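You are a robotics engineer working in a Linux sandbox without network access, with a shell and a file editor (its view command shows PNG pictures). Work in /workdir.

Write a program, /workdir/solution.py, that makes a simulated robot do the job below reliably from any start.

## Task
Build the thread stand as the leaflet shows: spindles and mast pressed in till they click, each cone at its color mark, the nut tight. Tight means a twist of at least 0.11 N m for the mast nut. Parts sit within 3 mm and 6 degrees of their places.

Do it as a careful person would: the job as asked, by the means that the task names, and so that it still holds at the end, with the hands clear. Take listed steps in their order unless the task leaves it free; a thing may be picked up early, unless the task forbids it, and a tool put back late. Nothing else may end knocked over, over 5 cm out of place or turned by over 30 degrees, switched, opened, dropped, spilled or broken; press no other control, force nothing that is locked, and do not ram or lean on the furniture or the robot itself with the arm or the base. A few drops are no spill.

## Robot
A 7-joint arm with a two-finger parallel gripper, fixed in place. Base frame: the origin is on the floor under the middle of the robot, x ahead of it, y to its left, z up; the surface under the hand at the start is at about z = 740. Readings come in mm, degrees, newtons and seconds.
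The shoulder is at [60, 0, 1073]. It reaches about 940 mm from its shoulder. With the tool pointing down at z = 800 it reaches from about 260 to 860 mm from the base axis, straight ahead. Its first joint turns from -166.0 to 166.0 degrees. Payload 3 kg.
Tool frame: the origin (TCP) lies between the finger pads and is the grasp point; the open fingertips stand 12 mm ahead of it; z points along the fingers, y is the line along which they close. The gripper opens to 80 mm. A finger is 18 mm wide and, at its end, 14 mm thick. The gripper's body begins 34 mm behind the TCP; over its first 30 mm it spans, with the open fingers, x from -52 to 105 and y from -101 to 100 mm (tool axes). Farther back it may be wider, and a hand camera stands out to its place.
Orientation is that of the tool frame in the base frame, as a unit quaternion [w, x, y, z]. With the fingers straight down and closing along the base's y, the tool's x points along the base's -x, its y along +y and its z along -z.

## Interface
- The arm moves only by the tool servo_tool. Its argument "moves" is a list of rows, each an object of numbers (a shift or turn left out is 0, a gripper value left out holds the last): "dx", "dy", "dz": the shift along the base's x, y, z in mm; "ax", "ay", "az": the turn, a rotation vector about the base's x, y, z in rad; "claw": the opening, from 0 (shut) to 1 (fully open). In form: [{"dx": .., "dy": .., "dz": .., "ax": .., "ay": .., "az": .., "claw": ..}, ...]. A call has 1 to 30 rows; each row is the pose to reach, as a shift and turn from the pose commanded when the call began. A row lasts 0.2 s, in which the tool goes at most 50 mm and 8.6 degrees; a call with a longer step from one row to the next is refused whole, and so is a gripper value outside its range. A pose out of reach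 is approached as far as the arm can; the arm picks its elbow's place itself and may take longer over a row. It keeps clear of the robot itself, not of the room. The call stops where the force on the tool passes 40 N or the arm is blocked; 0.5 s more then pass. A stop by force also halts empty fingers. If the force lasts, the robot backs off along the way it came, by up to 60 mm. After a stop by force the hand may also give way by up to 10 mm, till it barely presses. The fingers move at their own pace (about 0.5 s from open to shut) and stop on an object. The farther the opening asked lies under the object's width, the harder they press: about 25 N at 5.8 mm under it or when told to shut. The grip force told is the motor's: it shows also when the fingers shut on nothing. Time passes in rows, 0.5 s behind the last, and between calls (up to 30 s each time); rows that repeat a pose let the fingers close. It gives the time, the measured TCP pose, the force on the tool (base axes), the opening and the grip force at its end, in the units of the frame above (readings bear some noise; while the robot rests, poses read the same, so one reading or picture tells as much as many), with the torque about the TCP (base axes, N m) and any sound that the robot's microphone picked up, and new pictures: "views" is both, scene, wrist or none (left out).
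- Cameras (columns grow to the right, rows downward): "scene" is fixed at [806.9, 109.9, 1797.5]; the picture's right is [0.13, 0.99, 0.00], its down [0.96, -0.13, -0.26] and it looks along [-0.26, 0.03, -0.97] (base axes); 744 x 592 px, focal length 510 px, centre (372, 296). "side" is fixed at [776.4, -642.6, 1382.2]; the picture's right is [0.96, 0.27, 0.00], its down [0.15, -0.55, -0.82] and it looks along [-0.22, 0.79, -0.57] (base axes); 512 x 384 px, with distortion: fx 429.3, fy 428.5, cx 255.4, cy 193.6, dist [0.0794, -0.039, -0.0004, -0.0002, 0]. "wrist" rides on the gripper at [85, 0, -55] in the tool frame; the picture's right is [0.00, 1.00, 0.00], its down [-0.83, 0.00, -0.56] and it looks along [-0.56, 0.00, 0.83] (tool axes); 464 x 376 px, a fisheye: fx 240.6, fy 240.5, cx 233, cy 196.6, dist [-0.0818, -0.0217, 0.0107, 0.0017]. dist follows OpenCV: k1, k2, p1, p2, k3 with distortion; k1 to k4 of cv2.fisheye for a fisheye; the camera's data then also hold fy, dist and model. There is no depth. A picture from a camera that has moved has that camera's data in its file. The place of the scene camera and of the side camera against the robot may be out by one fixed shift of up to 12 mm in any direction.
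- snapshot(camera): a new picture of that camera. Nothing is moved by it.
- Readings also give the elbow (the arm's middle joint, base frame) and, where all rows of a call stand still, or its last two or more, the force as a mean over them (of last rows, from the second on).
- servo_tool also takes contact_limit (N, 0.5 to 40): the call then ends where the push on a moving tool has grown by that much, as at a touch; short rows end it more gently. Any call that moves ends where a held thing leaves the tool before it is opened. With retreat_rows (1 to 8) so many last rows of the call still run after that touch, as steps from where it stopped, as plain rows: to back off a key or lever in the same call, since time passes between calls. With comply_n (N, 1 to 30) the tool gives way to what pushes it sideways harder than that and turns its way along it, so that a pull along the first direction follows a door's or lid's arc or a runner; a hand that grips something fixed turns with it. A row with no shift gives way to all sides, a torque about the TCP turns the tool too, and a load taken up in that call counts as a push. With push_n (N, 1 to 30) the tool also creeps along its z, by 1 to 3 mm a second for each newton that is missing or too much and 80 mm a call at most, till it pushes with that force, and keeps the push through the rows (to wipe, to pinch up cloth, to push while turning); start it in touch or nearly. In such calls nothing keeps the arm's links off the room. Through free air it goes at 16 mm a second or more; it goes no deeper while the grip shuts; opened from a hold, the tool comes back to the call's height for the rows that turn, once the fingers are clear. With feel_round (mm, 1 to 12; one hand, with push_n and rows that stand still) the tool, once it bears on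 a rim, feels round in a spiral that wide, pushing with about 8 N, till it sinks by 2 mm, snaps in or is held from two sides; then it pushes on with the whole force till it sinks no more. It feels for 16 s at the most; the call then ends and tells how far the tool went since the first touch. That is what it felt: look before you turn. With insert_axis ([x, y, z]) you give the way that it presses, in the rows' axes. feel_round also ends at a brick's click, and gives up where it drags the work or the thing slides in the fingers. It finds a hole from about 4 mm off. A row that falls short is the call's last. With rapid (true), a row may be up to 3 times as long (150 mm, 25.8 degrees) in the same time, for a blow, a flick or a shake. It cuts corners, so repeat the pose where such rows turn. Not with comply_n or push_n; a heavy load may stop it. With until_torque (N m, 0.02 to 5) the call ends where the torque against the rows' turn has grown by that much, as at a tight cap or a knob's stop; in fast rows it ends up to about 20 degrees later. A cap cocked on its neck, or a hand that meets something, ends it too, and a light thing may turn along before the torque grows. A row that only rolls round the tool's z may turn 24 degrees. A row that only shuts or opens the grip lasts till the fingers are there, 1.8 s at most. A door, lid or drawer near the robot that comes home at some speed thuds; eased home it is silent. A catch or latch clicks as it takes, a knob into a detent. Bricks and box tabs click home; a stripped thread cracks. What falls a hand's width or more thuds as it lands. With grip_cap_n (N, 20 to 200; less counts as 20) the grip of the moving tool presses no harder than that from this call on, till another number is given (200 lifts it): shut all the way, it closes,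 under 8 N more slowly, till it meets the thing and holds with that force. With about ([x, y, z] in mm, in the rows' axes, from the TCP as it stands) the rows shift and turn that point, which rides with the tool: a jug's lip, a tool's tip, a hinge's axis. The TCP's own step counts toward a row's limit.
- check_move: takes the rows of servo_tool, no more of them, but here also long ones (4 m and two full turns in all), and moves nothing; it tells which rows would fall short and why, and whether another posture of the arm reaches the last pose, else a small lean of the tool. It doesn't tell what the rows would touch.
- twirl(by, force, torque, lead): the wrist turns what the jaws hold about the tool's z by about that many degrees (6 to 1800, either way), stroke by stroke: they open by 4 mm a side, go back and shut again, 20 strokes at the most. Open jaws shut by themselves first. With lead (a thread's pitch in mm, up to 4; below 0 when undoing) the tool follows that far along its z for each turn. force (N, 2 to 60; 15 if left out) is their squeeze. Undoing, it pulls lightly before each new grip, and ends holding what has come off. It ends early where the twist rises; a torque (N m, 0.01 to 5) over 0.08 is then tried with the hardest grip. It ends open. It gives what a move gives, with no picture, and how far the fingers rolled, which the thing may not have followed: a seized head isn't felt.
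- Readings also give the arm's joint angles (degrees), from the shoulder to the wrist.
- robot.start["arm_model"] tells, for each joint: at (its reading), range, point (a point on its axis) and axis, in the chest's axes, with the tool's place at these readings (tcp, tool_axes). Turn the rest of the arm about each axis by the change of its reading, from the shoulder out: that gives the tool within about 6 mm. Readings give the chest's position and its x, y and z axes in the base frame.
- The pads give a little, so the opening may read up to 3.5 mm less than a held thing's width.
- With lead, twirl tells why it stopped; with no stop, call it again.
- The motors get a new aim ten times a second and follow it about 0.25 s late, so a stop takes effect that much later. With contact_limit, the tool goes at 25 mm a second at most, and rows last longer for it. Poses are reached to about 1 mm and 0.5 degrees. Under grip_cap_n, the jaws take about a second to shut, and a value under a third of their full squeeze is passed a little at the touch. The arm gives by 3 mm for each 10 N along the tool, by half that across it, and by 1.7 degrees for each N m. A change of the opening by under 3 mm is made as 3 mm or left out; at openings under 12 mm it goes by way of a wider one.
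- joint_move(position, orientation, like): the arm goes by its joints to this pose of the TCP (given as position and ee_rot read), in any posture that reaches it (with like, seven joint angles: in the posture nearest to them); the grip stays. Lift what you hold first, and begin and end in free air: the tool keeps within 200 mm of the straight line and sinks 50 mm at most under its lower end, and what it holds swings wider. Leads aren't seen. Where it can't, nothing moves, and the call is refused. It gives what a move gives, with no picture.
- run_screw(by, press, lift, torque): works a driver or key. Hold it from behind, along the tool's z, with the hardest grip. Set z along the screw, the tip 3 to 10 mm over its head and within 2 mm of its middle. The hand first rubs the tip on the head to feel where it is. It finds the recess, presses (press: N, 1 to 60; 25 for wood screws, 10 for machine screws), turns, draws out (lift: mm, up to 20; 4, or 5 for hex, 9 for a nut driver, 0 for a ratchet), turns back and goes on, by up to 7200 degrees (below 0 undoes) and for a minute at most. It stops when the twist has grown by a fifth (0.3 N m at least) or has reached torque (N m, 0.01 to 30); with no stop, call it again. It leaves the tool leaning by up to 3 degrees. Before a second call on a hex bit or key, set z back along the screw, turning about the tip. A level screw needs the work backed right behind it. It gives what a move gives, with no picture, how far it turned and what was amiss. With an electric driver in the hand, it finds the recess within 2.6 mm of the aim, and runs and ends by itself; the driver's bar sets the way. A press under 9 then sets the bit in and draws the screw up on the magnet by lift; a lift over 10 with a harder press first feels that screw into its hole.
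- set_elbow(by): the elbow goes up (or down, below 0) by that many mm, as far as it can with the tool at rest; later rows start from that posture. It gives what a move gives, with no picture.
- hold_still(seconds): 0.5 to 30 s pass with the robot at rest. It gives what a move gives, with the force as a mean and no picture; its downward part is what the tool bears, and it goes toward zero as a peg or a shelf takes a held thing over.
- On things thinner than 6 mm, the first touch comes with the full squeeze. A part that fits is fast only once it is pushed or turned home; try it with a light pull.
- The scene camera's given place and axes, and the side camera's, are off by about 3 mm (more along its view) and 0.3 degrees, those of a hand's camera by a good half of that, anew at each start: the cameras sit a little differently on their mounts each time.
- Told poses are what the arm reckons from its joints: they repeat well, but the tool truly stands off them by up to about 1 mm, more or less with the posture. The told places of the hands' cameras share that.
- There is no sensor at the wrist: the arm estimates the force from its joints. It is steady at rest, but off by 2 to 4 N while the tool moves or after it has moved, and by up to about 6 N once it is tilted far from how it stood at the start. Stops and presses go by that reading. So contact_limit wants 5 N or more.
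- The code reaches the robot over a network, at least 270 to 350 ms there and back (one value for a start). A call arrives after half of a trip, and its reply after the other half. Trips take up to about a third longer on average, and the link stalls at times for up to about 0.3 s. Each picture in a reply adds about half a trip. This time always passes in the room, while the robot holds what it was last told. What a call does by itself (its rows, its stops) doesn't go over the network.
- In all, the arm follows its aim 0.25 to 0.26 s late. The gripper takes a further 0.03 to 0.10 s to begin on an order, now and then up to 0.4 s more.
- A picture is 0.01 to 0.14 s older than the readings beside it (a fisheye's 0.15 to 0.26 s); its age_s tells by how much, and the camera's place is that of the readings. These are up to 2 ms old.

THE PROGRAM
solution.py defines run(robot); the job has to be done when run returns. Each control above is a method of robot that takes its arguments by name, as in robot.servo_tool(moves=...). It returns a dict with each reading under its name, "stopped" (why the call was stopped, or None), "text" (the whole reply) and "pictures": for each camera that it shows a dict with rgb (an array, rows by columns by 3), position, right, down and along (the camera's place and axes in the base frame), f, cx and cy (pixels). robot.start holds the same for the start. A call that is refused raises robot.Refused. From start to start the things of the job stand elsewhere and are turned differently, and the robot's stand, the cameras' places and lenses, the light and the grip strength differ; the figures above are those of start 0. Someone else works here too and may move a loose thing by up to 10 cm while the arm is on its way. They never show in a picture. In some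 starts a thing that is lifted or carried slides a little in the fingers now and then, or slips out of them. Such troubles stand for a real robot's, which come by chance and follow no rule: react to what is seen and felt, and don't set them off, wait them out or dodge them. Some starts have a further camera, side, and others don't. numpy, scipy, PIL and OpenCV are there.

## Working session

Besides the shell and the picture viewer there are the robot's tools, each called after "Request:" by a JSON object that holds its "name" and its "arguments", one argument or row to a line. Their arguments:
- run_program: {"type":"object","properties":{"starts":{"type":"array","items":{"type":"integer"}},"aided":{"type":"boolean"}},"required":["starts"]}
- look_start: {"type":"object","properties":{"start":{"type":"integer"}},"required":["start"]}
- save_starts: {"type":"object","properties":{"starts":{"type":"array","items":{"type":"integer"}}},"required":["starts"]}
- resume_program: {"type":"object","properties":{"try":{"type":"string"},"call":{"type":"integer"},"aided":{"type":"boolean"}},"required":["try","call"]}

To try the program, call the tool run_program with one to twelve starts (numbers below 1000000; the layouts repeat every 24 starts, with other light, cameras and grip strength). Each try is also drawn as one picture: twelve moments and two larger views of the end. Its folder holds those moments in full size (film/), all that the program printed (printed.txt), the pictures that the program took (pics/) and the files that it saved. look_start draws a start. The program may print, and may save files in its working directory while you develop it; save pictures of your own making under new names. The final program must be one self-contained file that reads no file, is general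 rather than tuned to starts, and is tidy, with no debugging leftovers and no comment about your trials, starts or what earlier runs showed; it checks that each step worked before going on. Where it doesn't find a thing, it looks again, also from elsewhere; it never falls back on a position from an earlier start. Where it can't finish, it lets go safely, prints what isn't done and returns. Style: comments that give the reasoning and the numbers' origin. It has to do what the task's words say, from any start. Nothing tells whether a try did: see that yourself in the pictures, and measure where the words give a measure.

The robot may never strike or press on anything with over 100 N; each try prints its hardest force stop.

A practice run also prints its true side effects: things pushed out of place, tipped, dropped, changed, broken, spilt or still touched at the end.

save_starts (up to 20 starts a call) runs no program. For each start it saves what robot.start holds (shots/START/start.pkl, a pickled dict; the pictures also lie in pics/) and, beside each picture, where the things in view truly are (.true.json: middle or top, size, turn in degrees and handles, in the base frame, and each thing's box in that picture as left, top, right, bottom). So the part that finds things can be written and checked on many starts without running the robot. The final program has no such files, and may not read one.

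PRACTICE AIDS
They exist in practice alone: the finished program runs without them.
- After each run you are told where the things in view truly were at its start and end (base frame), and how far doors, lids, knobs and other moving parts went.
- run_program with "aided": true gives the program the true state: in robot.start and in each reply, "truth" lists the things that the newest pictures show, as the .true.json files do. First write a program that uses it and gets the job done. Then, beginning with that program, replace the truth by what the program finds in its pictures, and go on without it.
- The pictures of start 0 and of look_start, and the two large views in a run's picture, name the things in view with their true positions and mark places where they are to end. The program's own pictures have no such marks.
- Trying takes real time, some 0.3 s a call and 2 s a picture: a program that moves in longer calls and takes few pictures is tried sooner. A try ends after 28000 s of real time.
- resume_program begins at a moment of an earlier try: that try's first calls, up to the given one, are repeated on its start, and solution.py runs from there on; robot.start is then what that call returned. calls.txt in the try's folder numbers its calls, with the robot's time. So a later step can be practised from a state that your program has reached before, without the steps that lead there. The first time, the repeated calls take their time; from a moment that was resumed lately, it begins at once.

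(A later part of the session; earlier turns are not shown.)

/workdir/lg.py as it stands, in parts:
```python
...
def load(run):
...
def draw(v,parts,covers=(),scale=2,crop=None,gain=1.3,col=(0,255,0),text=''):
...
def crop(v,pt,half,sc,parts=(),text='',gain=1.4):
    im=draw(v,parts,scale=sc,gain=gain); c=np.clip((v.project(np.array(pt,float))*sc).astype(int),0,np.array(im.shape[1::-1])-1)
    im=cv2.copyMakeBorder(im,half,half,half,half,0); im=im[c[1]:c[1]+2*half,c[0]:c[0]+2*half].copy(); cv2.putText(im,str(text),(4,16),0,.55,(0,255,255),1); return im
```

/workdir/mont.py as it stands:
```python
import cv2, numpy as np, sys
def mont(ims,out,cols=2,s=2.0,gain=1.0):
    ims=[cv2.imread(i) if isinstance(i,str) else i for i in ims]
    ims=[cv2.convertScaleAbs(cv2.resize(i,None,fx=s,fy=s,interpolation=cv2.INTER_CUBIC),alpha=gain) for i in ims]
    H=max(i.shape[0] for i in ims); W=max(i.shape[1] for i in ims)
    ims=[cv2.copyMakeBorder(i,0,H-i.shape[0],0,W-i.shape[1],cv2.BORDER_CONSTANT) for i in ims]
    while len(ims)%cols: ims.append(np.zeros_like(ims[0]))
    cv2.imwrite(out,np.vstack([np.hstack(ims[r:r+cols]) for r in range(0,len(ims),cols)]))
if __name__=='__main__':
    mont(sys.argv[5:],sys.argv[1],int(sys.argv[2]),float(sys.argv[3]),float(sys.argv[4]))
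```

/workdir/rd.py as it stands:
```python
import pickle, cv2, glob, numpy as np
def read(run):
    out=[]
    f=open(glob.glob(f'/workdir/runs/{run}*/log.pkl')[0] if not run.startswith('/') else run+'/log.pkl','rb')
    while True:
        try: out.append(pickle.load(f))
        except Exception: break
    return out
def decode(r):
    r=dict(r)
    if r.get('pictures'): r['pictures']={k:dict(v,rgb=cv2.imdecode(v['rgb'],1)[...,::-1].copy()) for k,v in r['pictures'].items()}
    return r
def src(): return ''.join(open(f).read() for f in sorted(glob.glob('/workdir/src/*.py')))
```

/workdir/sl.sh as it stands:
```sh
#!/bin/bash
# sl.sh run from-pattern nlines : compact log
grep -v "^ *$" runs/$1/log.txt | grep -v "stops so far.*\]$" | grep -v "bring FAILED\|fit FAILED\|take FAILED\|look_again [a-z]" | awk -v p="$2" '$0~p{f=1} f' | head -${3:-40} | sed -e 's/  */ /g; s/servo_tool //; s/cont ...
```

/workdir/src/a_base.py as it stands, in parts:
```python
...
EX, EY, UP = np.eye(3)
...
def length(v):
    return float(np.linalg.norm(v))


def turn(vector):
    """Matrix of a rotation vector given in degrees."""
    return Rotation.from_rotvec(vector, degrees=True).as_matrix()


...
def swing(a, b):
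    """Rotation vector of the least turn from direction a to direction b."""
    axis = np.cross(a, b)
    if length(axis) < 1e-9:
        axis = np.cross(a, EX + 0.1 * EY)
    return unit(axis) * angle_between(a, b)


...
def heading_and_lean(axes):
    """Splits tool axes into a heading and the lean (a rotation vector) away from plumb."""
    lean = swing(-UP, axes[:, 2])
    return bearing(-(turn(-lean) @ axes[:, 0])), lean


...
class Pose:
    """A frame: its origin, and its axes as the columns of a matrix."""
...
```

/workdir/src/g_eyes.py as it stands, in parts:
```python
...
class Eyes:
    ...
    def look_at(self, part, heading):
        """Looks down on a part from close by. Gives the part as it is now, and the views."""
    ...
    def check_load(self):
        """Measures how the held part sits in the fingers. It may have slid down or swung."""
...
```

```bash
cd /workdir && for s in 112 115; do echo == $s; ./sl.sh 019_start$s "TOOK spindle" 400 | grep -v "lim': 7} z 8[0-9][0-9].*\[\]\|slipped out\|check_load.*shift \[0. 0. 0.\]\|look_at.* T0\.[0-9]/\|TOOK.*slant 0 " | sed -e 's/np.float64//; s/spindle/sp/; s/ F \[[^]]*\]//; s/stopped in row [0-9]*: //' | cut -c1-125 | head -75; done
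```

```text
== 112
[80] TOOK sp head -150 lean 10 slant -10 op 8.0 44.9 load [-0. 0. 0.3]
[82] DROP sp row 22 of 25 foot [103. -127. 781.] way [9.5 0. 10. ]
[94] noted sp [' [112.7 -127.3 802.1] T0.2/-100 ']
[94] noted pad []
[99] look_at sp [112. -126.3 802.1] T1.3/-57 L 0.79 was [0.7 -1. 0.1] 
[109] TOOK sp head 135 lean 0 slant -2 op 8.0 45.3 load [0.8 0. -0.1]
[112] check_load sp L 0.71 -> 0.74 shift [-0.1 0.1 0.4] foot [2. -0.1 0.4] turn [0.2 1.5 0.3] 
[113] brought sp ('head 135 lean 1', 'goal z', (835.3), 'short', 0, 'off', array([0.1, 0.1]))
[114] {'lim': 7} z 836.5 op 8.0 ['touch']
[115] {'lim': 28} z 835.3 op 8.0 ['heard: snap']
[118] BUILT sp 
[135] DROP sp row 22 of 27 foot [37.5 -184.2 767.7] way [0. 21.1 13.3]
[147] noted sp [' [42.1 -149.3 775.6] T91.9/86 te [-0.8 1. -0.6] T90']
[166] brought sp ('head 120 lean 0', 'goal z', (834.4), 'short', 0, 'off', array([0.1, -0.1]))
[167] {'lim': 7} z 835.5 op 8.0 ['touch']
[168] {'lim': 28} z 834.4 op 8.0 ['heard: snap']
[171] BUILT sp 
[188] DROP sp row 6 of 18 foot [-265.6 -95.8 772.6] way [17.7 -19.3 -0. ]
[200] noted sp [' [-343.1 -233.2 753. ] T90.0/-50 te [1. 1.5 0. ] T90']
[200] noted pad [' [-292. 58.7 748.1] T11.8/90 te [0.2 0.2 0.9] T11']
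[200] noted holder [' [-143.4 -302.1 764.8] T52.4/-88 ']
[210] look_at sp [-344.1 -233.2 753. ] T90.0/-49 L 0.42 was [1. 0. 0.] te [2. 1.5 0. ] T90
[218] {'lim': 7} z 769.0 op 25.0 ['touch']
[219] sp: the hand met something on its way down
[229] noted sp [' [-341.3 -230.6 753. ] T90.0/132 te [1.4 1. -0. ] T90']
[237] look_at sp [-339.6 -229.2 753. ] T90.0/132 L 0.58 was [-1.7 -1.4 0. ] te [-0.3 -0.4 0. ] T90
[260] {'lim': 7} z 770.6 op 25.0 ['the force on the tool passed its limit at 40 N (the readings are from after the
[261] sp: the hand met something on its way down
[271] noted sp [' [-340.8 -230.7 753. ] T90.0/132 te [0.9 1.2 0. ] T90']
[280] look_at sp [-339.8 -229.5 753. ] T90.0/134 L 0.59 was [-1. -1.2 -0. ] te [-0.1 -0.1 -0. ] T90
[300] {'lim': 7} z 770.0 op 25.0 ['touch']
[301] sp: the hand met something on its way down
[311] noted sp [' [-340.8 -230.7 753. ] T90.0/132 te [0.8 1.1 0. ] T90']
[320] look_at sp [-339.1 -228.5 753. ] T90.0/132 L 0.44 was [-1.7 -2.2 -0. ] te [-0.9 -1.1 -0. ] T90
[340] {'lim': 7} z 764.8 op 25.0 []
[341] {'lim': 5} z 763.1 op 25.0 ['touch']
[345] TOOK sp head -47 lean 15 slant -75 op 6.0 45.5 load [3.4 0. 10.8]
[349] brought sp ('head -167 lean 75', 'goal z', (834.5), 'short', 0, 'off', array([0.9, -0.2]))
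[350] {'lim': 7} z 851.7 op 6.0 ['touch']
[351] {'push_n': 12, 'feel_round': 4} z 834.6 op 6.5 ['the tool went since the first touch: [4.3, -3.2, -17.3]', 'stopped in 
[352] {'lim': 28} z 833.6 op 6.5 ['touch']
[353] {'lim': 34} z 833.1 op 6.5 []
[356] sp: it did not click
[366] noted sp [' [-34.5 -126.8 807.5] T2.2/-19 te [0. 0.5 -7.5] T176']
[371] look_at sp [-33.6 -127.8 807.4] T3.8/-9 L 0.7 was [-0.9 1. 0.1] te [-0.9 1.5 -7.4] T176
[384] check_load sp L 0.54 -> 0.74 shift [-0.1 0. 6.4] foot [8.3 0.2 5.9] turn [-0.1 6. 0.1] te [-3. 3.5 -0.4] T179
[387] check_load sp L 0.55 -> 0.75 shift [-0.4 0. -0.2] foot [-9.2 -0.1 0.2] turn [0.1 -6.3 0. ] te [-0.1 0.4 -0.7] T175
[391] brought sp ('head 135 lean 0', 'goal z', (841.2), 'short', 0, 'off', array([-0.2, 0.4]))
[393] {'lim': 28} z 841.1 op 7.2 []
[394] {'lim': 34} z 839.6 op 7.2 ['the force on the tool passed its limit at 46 N (the readings are from after the 
[398] sp: it did not click
[408] noted sp [' [-36.9 -126.7 808.6] T0.7/50 te [-0.3 0.3 -8.6] T180']
[423] TOOK sp head 135 lean 0 slant -1 op 7.0 44.9 load [-0. -0. -0.5]
[426] check_load sp L 0.58 -> 0.74 shift [-0.3 0.1 7.4] foot [6.4 0.2 7.3] turn [-0.1 4.8 -0. ] te [-3.2 3.4 -1.4] T179
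[429] check_load sp L 0.56 -> 0.77 shift [-0.6 0.1 -0.2] foot [-8.7 0.2 -0.1] turn [-0.1 -5.8 -0.1] te [-0.2 0.9 -1.8] T176
[433] brought sp ('head 135 lean 2', 'goal z', (841.8), 'short', 0, 'off', array([0.5, -0.2]))
[434] {'lim': 7} z 842.9 op 7.0 ['touch']
[435] {'lim': 28} z 842.5 op 7.0 []
[436] {'lim': 34} z 839.1 op 7.2 ['the force on the tool passed its limit at 44 N (the readings are from after the 
[440] sp: it did not click
[441] GAVE UP the sp could not be fitted
[465] noted sp [' [-40.4 -123.9 806. ] T0.7/118 te [1. -0.3 -6. ] T175']
[470] look_at sp [-40. -124.6 805.9] T2.5/163 L 0.68 was [-0.4 0.7 0.1] te [0.6 0.4 -5.9] T175
[483] check_load sp L 0.47 -> 0.7 shift [-0.1 0.1 5. ] foot [9.3 0.3 4.4] turn [-0.2 6.8 0.1] te [-0.4 4.6 -1.1] T178
[486] check_load sp L 0.5 -> 0.65 shift [-0.8 -0.2 -7.7] foot [-3.1 -0. -7.5] turn [-0.1 -1.6 0.4] te [0.2 3.8 -8.3] T175
[491] brought sp ('head 91 lean 5', 'goal z', (831.8), 'short', 0, 'off', array([0.5, 1.3]))
[492] {'lim': 7} z 855.9 op 6.8 ['touch']
[493] {'push_n': 12, 'feel_round': 4} z 839.2 op 7.0 ['the tool went since the first touch: [0.0, -0.5, -16.5]', '
[494] {'lim': 28} z 839.0 op 7.2 ['touch']
[495] {'lim': 34} z 839.1 op 7.2 ['touch']
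[499] sp: it did not click
[509] noted sp [' [-111.8 -123.6 808.6] T1.5/126 te [-0.4 0.1 -8.6] T176']
[514] look_at sp [-110.9 -124.9 808.5] T2.0/68 L 0.63 was [-0.9 1.3 0. ] te [-1.3 1.4 -8.5] T176
[527] check_load sp L 0.48 -> 0.72 shift [-0. 0.1 7.4] foot [7.7 0.5 7.1] turn [-0.3 5.6 0.3] te [-3.9 2.9 -1.2] T178
[530] check_load sp L 0.51 -> 0.73 shift [-0.1 0. -0.4] foot [-7.1 0.3 -0.1] turn [-0.2 -5. -0. ] te [-0.7 1.2 -1. ] T177
== 115
[82] DROP sp row 18 of 24 foot [20.4 -127. 781. ] way [27.6 0. 0. ]
[94] noted sp [' [59.9 -128.6 775. ] T90.0/176 te [-0.1 -0.1 -0. ] T90']
[113] brought sp ('head 135 lean 0', 'goal z', (835.4), 'short', 0, 'off', array([-0.7, 0.1]))
[115] {'lim': 28} z 835.3 op 8.1 ['heard: snap']
[118] BUILT sp 
[135] DROP sp row 9 of 20 foot [-187.7 -127.2 779.3] way [26.7 0. 1.7]
[147] noted sp [' [60. -128.5 775. ] T90.0/-4 te [-0.2 -0.2 -0. ] T90']
[167] brought sp ('head 120 lean 0', 'goal z', (834.8), 'short', 0, 'off', array([0.1, 0.5]))
[168] {'lim': 7} z 858.7 op 7.8 ['touch']
[169] {'push_n': 12, 'feel_round': 4} z 858.0 op 7.8 ['the tool went since the first touch: [-0.5, 0.3, -0.9]']
[169] sp: it did not find its hole
[176] brought sp ('head 120 lean 0', 'goal z', (834.8), 'short', 0, 'off', array([-0.2, 0.1]))
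[177] {'lim': 7} z 857.4 op 7.8 ['touch']
[178] {'push_n': 12, 'feel_round': 4} z 856.8 op 7.8 ['the tool went since the first touch: [-0.6, -0.2, -0.9]']
[178] sp: it did not find its hole
[183] check_load sp L 0.55 -> 0.58 shift [-0.3 0.1 -1.4] foot [2. 0.2 -1.4] turn [-0.1 1.6 0. ] 
[185] brought sp ('head 120 lean 2', 'goal z', (833.4), 'short', 0, 'off', array([0.3, 0.2]))
[186] {'lim': 7} z 856.6 op 7.8 ['touch']
[187] {'push_n': 12, 'feel_round': 4} z 846.9 op 7.8 ['the tool went since the first touch: [1.3, 2.1, -9.6]', 'it
[187] sp: it did not find its hole
[191] check_load sp L 0.4 -> 0.75 shift [1.5 -0.1 -2.3] foot [-13.8 -0.5 -3.3] turn [0.2 -11. 0.2] 
[195] brought sp ('head 120 lean 9', 'goal z', (831.0), 'short', 0, 'off', array([-0.4, -0.1]))
[196] {'lim': 7} z 832.0 op 7.8 ['heard: snap', 'touch']
[198] BUILT sp 
[206] look_at FAILED Lost it isn't where it was last seen sp [59.9 -128.6 775. ] T90.0/176
[206] sp: it isn't where it was last seen
[216] noted sp [' [47.5 -215.4 753. ] T90.0/-0 te [-0.6 -0.3 0. ] T90']
[224] look_at FAILED Lost it isn't where it was last seen sp [60. -128.5 775. ] T90.0/-4
[224] sp: it isn't where it was last seen
[234] noted sp [' [47.6 -215.4 753. ] T90.0/180 te [-0.7 -0.3 0. ] T90']
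[243] look_at sp [47.2 -215.3 753. ] T90.0/180 L 0.28 was [0.4 -0.1 0. ] te [-0.4 -0.4 0. ] T90
[251] {'lim': 7} z 766.2 op 25.8 []
[252] {'lim': 5} z 763.0 op 25.8 ['touch']
[256] TOOK sp head 180 lean 15 slant 75 op 6.6 30.7 load [-2.7 0. 10.5]
[256] brought sp None
[258] DROP sp row 14 of 21 foot [393.7 -317.9 818.9] way [21. -2.7 -14.8]
[259] {} z 792.7 op 0.0 ['heard: thud, thud']
[270] noted sp [' [517. -386.3 744. ] T90.0/-90 ']
[280] look_at FAILED Lost it isn't where it was last seen sp [517. -386.3 744. ] T90.0/-90
[280] sp: it isn't where it was last seen
[290] noted sp [' [418.2 -221.7 762.5] T93.9/-96 ']
[304] look_at FAILED Lost it isn't where it was last seen sp [418.2 -221.7 762.5] T93.9/-96
[304] sp: it isn't where it was last seen
[314] noted sp [' [514.4 -375.1 764.5] T73.0/106 ']
[323] look_at FAILED Lost it isn't where it was last seen sp [514.4 -375.1 764.5] T73.0/106
[323] sp: it isn't where it was last seen
[333] noted sp [' [337.1 -298.7 767.1] T73.4/-6 ']
[341] look_at FAILED Lost it isn't where it was last seen sp [337.1 -298.7 767.1] T73.4/-6
[341] sp: it isn't where it was last seen
[342] GAVE UP the sp could not be fitted
[366] noted sp [' [-125.4 -140.2 776.6] T87.7/178 te [0.2 2.5 -1.6] T90']
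[375] look_at sp [-123. -140.7 775.6] T97.5/-2 L 0.57 was [-2.4 0.4 1. ] te [-2.1 2.9 -0.6] T90
[387] {'lim': 7} z 785.2 op 24.9 []
[388] {'lim': 5} z 783.6 op 24.9 ['touch']
[392] check_load sp L 0.19 -> 0.58 shift [-6.4 0.2 -0.3] foot [-6.7 0.3 7.9] turn [-0.3 5.9 -0.1] te [4.2 0. 2. ] T89
[392] TOOK sp head 180 lean 1 slant -89 op 6.9 31.7 load [-6.8 0.2 11.5]
[396] brought sp ('head -167 lean 89', 'goal z', (841.9), 'short', 0, 'off', array([0.2, -0.1]))
[398] {'lim': 28} z 834.1 op 6.9 ['heard: snap']
[401] BUILT sp 
[418] DROP lower mast row 13 of 25 foot [-118.4 -204.8 759. ] way [26.7 0. 0. ]
[430] noted lower mast [' [-66.2 -210.5 755.8] T90.0/-5 ']
[440] look_at lower mast [-66.6 -210.5 755.8] T90.0/-4 L 0.82 was [0.4 -0.1 0. ] 
[448] {'lim': 7} z 762.7 op 30.9 []
[449] {'lim': 5} z 761.3 op 30.9 ['touch']
[453] TOOK lower mast head 176 lean 0 slant -90 op 12.9 30.7 load [46.8 0. 5.9]
[453] brought lower mast None
[456] {'lim': 5} z 752.5 op 12.9 []
[459] SET DOWN lower mast [490.5 -300.3 746.8] T90.0/-60 head 120 lean 0
[459] not built lower mast 
[468] look_at lower mast [488.4 -302.2 746.9] T90.0/-60 L 0.77 was [2.1 1.9 -0.1] 
[477] {'lim': 7} z 756.0 op 31.8 []
[478] {'lim': 5} z 753.6 op 31.8 ['touch']
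[482] TOOK lower mast head 120 lean 10 slant -80 op 13.2 31.2 load [2.1 0. 7.6]
[482] brought lower mast None
[485] {'lim': 5} z 754.3 op 13.2 []
```

```bash
cd /workdir && cat > sm.sh <<'EOF'
#!/bin/bash
# sm.sh run from-pattern nlines : very compact log
./sl.sh $1 "$2" 2000 200 | grep -v "lim': [0-9]*} z [0-9.]* F .*\[\]\|slipped out\|check_load.*shift \[0. 0. 0.\]\|look_at.* T0\.0/.*L 0.[789]\|TOOK.*lean 0 slant 0 \|not built\|FAILED\|^\[[0-9]*\] brought .*'off'" | sed -e 's/np.float64//; s/ F \[[^]]*\]//; s/stopped in row [0-9]*: //; s/ cone//; s/was \[[^]]*\]//; s/the tool went since the first touch://; s/\.[0-9]\([] ]\)/\1/g; s/\. / /g' | uniq -f1 | cut -c1-${4:-110} | head -${3:-40}
EOF
chmod +x sm.sh; for s in 110 111 114 116 117; do echo == $s; ./sm.sh 019_start$s "DROP blue" 20; done
```

```text
== 110
[742] DROP blue row 10 of 16 foot [196 -112 856 ] way [-25 -4 0 ]
[743] {} z 943 op 0 ['heard: thud, thud']
[751] at_seat blue None L 0.07 
[760] noted blue []
[760] noted nut []
[760] noted pad [' [20 -188 753] T0.0/-162 te [0 0 -0] T180']
[784] noted blue [' [177 -187 779] T94.8/-94 te [1 0 0] T95']
[789] look_at blue [178 -188 782] T99.5/-96 L 0.79  te [0 0 -2] T95
[800] check_load blue L 0.86 -> 0.89 shift [0 0 0] foot [2 -1 3] turn [0 2 1] te [-0 1 -0] T95
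[800] TOOK blue head 84 lean 38 slant -57 op 41 32 load [1 0 -0]
[808] at_seat blue 0 L 0.93 te [-1 -0 -0 ] T0
[808] BUILT blue 
[825] DROP red row 10 of 17 foot [38 -205 796] way [-0 11 23]
[834] at_seat red None L 0.03 
[843] noted red []
[843] noted nut []
[843] noted pad [' [179 -182 753] T0.0/14 te [-0 0 -0] T0']
[867] noted red [' [36 -200 806] T1.7/-102 te [-1 -0 4] T0']
[872] look_at red [36 -201 811] T0.4/88 L 0.92  te [-0 0 -0] T0
[887] {'lim': 6} z 887 op 40 ['touch']
== 111
[1015] DROP blue row 1 of 25 foot [351 -79 774] way [-3 -6 -12 ]
[1027] noted blue [' [350 -83 802 ] T0.0/93 te [0 -0 0 ] T0']
[1047] {'lim': 6} z 908 op 41 ['touch']
[1056] at_seat blue None L -0.01 
[1056] blue: it is not on its rod
[1063] at_seat blue None L -0.03 
[1072] noted blue []
[1096] noted blue [' [74 -45 774] T93.1/104 te [2 2 11] T118']
[1100] blue: it isn't where it was last seen
[1101] GAVE UP the blue could not be fitted
[1118] DROP red row 10 of 17 foot [38 -201 783] way [-1 11 24]
[1127] at_seat red None L 0.23 
[1136] noted red [' [36 -195 801] T0.0/100 te [0 0 0] T0']
[1165] at_seat red -0 L 0.63 te [-3 -2 -1 ] T5
[1165] BUILT red 
== 114
[964] DROP blue row 10 of 17 foot [231 -127 865] way [-26 0 0 ]
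[976] noted blue [' [211 -109 801] T0.0/27 te [0 -0 0] T0']
[996] check_load blue L 0.76 -> 0.82 shift [0 0 0] foot [1 -1 0] turn [1 0 -0] te [-0 1 -0] T1
[998] {'lim': 6} z 913 op 41 ['touch']
[1007] at_seat blue None L 0.01 
[1007] blue: it is not on its rod
[1014] at_seat blue None L 0.01 
[1024] noted blue []
[1085] GAVE UP no blue is to be seen
[1102] DROP red row 3 of 17 foot [201 -182 775] way [-21 -14 -0 ]
[1114] noted red [' [198 -182 801] T0.0/47 te [0 0 0] T0']
[1138] at_seat red -2 L 0 te [-5 0 -3 ] T10
[1138] BUILT red 
== 116
[663] DROP blue row 12 of 16 foot [150 -127 861] way [-26 0 0 ]
[672] at_seat blue None L -0.05 
[681] noted blue [' [227 -109 772] T94.0/16 te [1 0 -0] T95']
[681] blue: the hand can't get at it
[687] GAVE UP the blue could not be fitted
[704] DROP red row 10 of 18 foot [71 -205 791] way [-27 0 0 ]
[716] noted red [' [61 -206 802 ] T0.0/-41 te [0 0 0 ] T0']
[716] noted holder [' [118 -212 762] T91.0/156 te [0 -0 0] T97']
[736] {'lim': 6} z 908 op 41 ['touch']
[745] at_seat red None L 0.14 
[745] red: it is not on its rod
[752] at_seat red None L 0.15 
[761] noted red [' [40 -9 770] T94.1/138 te [-0 -0 0] T95']
[765] look_at red [40 -10 771] T95.3/137 L 0.73  te [-0 0 -0] T95
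[774] TOOK red head 140 lean 21 slant 100 op 40 27 load [1 -0 7]
[774] brought red None
[777] {'lim': 5} z 777 op 40 ['touch']
[779] SET DOWN red [-314 -180 772 ] T95.0/0 head -0 lean 5
[784] look_at red [-310 -186 769] T98.3/2 L 0.81  te [-3 -0 1] T95
[795] TOOK red head -1 lean 53 slant 45 op 41 27 load [-4 -0 4]
== 117
[1253] DROP blue row 11 of 16 foot [171 -128 865] way [-25 0 0 ]
[1262] at_seat blue None L 0.05 
[1271] noted blue [' [179 -137 802] T0.0/89 te [-0 0 -0] T0']
[1291] {'lim': 6} z 910 op 40 ['touch']
[1300] at_seat blue None L 0.14 
[1300] blue: it is not on its rod
[1307] at_seat blue None L 0.14 
[1316] noted blue []
[1316] noted pad [' [115 -201 753] T0.0/162 te [-0 -0 -0] T180']
[1340] noted blue []
[1374] GAVE UP no blue is to be seen
[1387] {'lim': 7} z 866 op 60 ['touch']
[1388] red: the hand met something on its way down
[1398] noted red [' [234 -159 802] T0.0/149 te [-0 0 -0] T0']
[1415] DROP red row 4 of 18 foot [224 -167 809] way [-18 -12 -12]
[1427] noted red [' [222 -169 802] T0.0/105 te [-0 0 -0] T0']
[1440] {'lim': 7} z 850 op 59 ['touch']
[1441] red: the hand met something on its way down
[1451] noted red [' [222 -169 802] T0.0/148 te [-0 0 -0] T0']
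[1464] {'lim': 7} z 850 op 59 ['touch']
```

```bash
cd /workdir && cat > /tmp/p.py <<'EOF'
from lg import *
V=load('019_start111'); ims=[]
for n in (167,241,330):
    v=V[n]; p=copy(v.part); ims.append(crop(v,p.middle,230,3,[],n,1.6))
    p.pose=Pose(p.middle,turn(swing(v.tool.axes@[0,0,-1.],p.axis))@v.tool.axes@turn(180*EY)); p.squash=v.opening/52
    if n==167: ims.append(crop(v,p.middle,230,3,[p],'squash',1.6))
V=load('019_start112')
for n in sorted(V):
    if 230<n<=237 or 272<n<=280:
        v=V[n]; ims.append(crop(v,[-340,-229.5,753],230,2.2,[],n,1.3))
mont(ims,'v/a.png',4,1)
EOF
python3 - < /tmp/p.py
```

```text
(no output)
```

View /workdir/v/a.png

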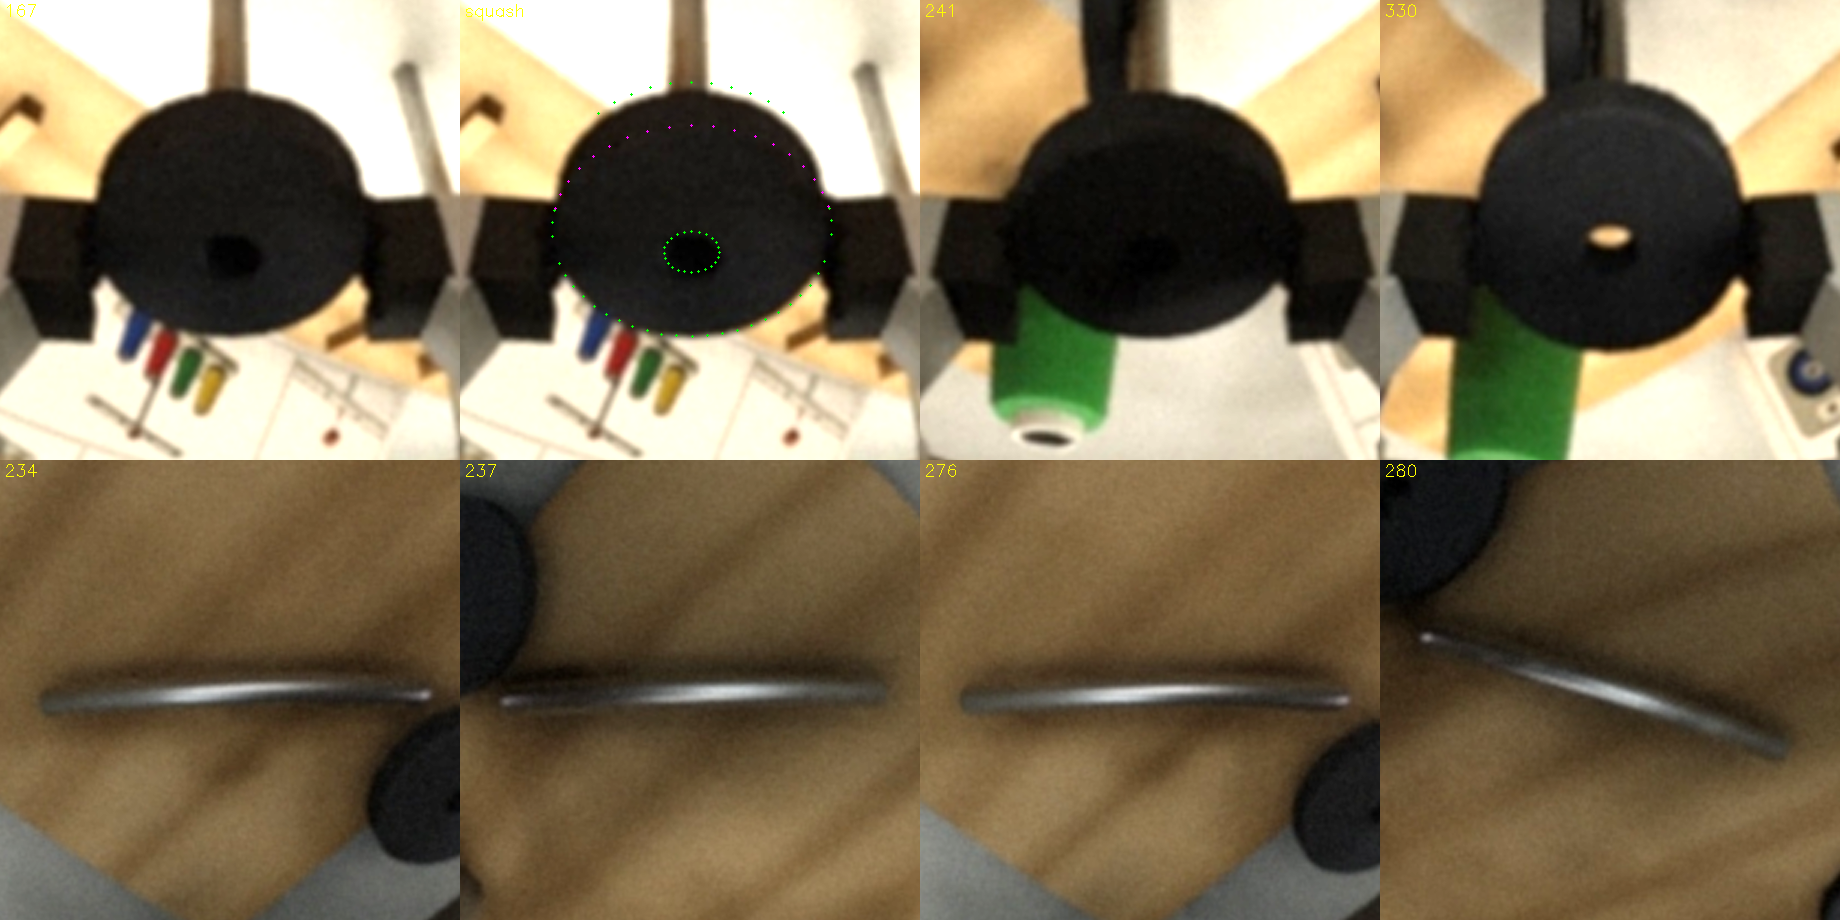

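```bash
cd /workdir && awk '/^\[(21[0-9]|2[456][0-9]|29[0-9]|30[01]|33[0-9]|34[01]) /' runs/019_start112/log.txt | grep -v FAILED | cut -c1-150 | head -24; cat > /tmp/p.py <<'EOF'
from lg import *
V=load('019_start112'); ims=[]
for m in (218,260,300,340):
    n=max(k for k in V if k<m); v=V[n]; h,l=heading_and_lean(v.tool.axes); print(n,v.tool.origin,round(h),l)
    ims.append(draw(v,[t for t in v.things if length(t.middle-v.tool.origin)<130],scale=1,text=n))
mont(ims,'v/a.png',4,1)
EOF
python3 - < /tmp/p.py
```

```text
[210 t369] look_at spindle [-344.1 -233.2  753. ] T90.0/-49 L 0.42 was [1. 0. 0.] true-est [2.  1.5 0. ] T90
[214 t374] look_again spindle [-343.6 -233.   752.9] T90.0/-50 L 0.5 was [-0.4 -0.2  0. ] true-est [1.6 1.3 0.1] T90
[218 t379]     servo_tool {'contact_limit': 7} z 769.0 F [ -3.2 -11.5  29. ] op 25.0 ['stopped in row 6: touch']
[219 t380] spindle: the hand met something on its way down
[251 t429] look_again spindle [-340.  -229.7  753. ] T90.0/133 L 0.74 was [0.4 0.6 0. ] true-est [0.1 0.2 0. ] T90
[255 t437] look_again spindle [-339.3 -228.8  753. ] T90.0/-46 L 0.61 was [-0.7 -0.9 -0. ] true-est [-0.7 -0.8  0. ] T90
[260 t449]     servo_tool {'contact_limit': 7} z 770.6 F [-0.6  1.1 -0.3] op 25.0 ['stopped in row 5: the force on the tool passed its limit at 40 N (
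[261 t450] spindle: the hand met something on its way down
[292 t496] look_again spindle [-340.1 -229.6  753. ] T90.0/-47 L 0.67 was [0.3 0.1 0. ] true-est [0.2 0.  0. ] T90
[296 t501] look_again spindle [-339.9 -229.6  753. ] T90.0/-47 L 0.73 was [-0.2 -0.   0. ] true-est [-0.  0.  0.] T90
[300 t506]     servo_tool {'contact_limit': 7} z 770.0 F [-2.7  1.1  3.1] op 25.0 ['stopped in row 6: touch']
[301 t507] spindle: the hand met something on its way down
[332 t554] look_again spindle [-338.7 -228.3  753. ] T90.0/131 L 0.49 was [-0.3 -0.2  0. ] true-est [-1.2 -1.2  0. ] T90
[336 t563] look_again spindle [-339.5 -229.   753. ] T90.0/133 L 0.68 was [0.8 0.7 0. ] true-est [-0.4 -0.6  0. ] T90
[340 t568]     servo_tool {'contact_limit': 7} z 764.8 F [0.  1.9 0.3] op 25.0 []
[341 t570]     servo_tool {'contact_limit': 5} z 763.1 F [-0.4  0.5  2.1] op 25.0 ['stopped in row 6: touch']
214 [-322.2 -259.7  784.5] 130 [ 4.1  3.2 -0. ]
255 [-363.2 -204.6  785.2] -47 [-11.1 -10.3   0. ]
296 [-315.9 -254.9  784.9] 133 [ 3.4  3.5 -0. ]
336 [-360.9 -202.4  785.2] -49 [-7.4 -6.8  0. ]
```

View /workdir/v/a.png

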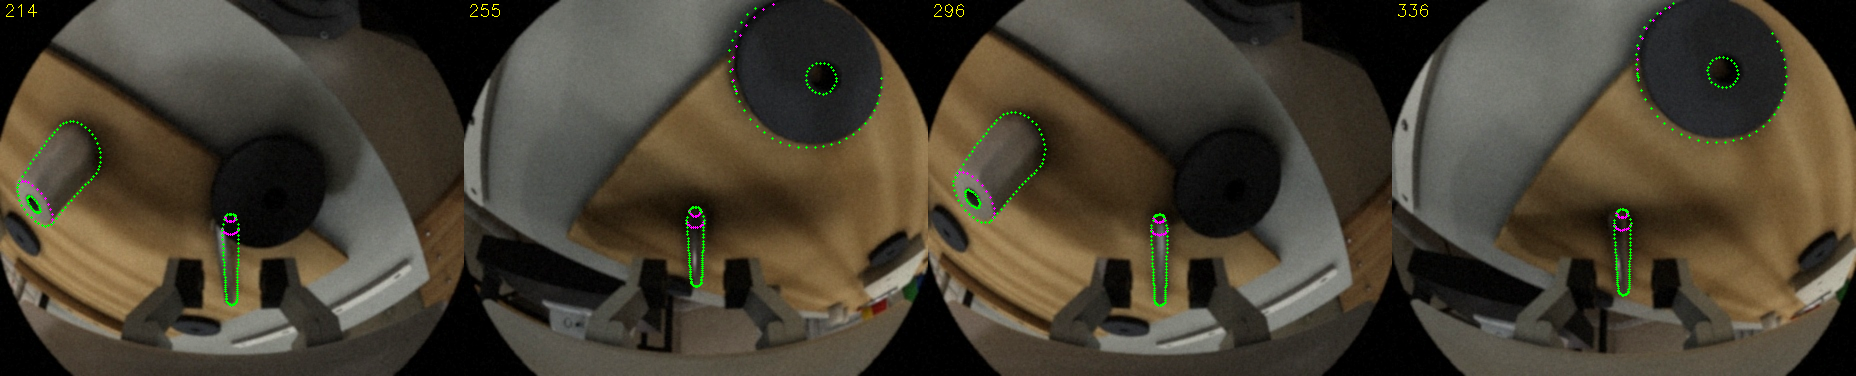

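```bash
cd /workdir; cat build.sh; wc -l src/*.py; ls
```

```text
#!/bin/bash
# build.sh final | build.sh dev [tail.py]
cd /workdir
if [ "$1" = final ]; then cat src/*.py > solution.py; else cat src/*.py dev_wrap.py $2 > solution.py; fi
python3 -c "import ast;ast.parse(open('/workdir/solution.py').read())" && wc -l solution.py
python3 -m pyflakes solution.py 2>/dev/null
   140 src/a_base.py
   201 src/b_view.py
   244 src/c_shapes.py
   370 src/d_fit.py
   239 src/e_arm.py
   220 src/f_space.py
   227 src/g_eyes.py
   316 src/h_hands.py
   220 src/i_job.py
     4 src/z_run.py
  2181 total
build.sh
cal0.npy
cam.py
dev_wrap.py
ds.py
fake.py
lay.py
lg.py
lib0.py
meas.py
mkres.py
mont.py
pics
prof.py
rd.py
runs
shots
show.sh
sl.sh
sm.sh
solution.py
src
src_014b
start0
t.py
t2.py
t3.py
tail_cm.py
tail_data.py
tail_inj.py
tail_res.py
tail_x.py
v
```

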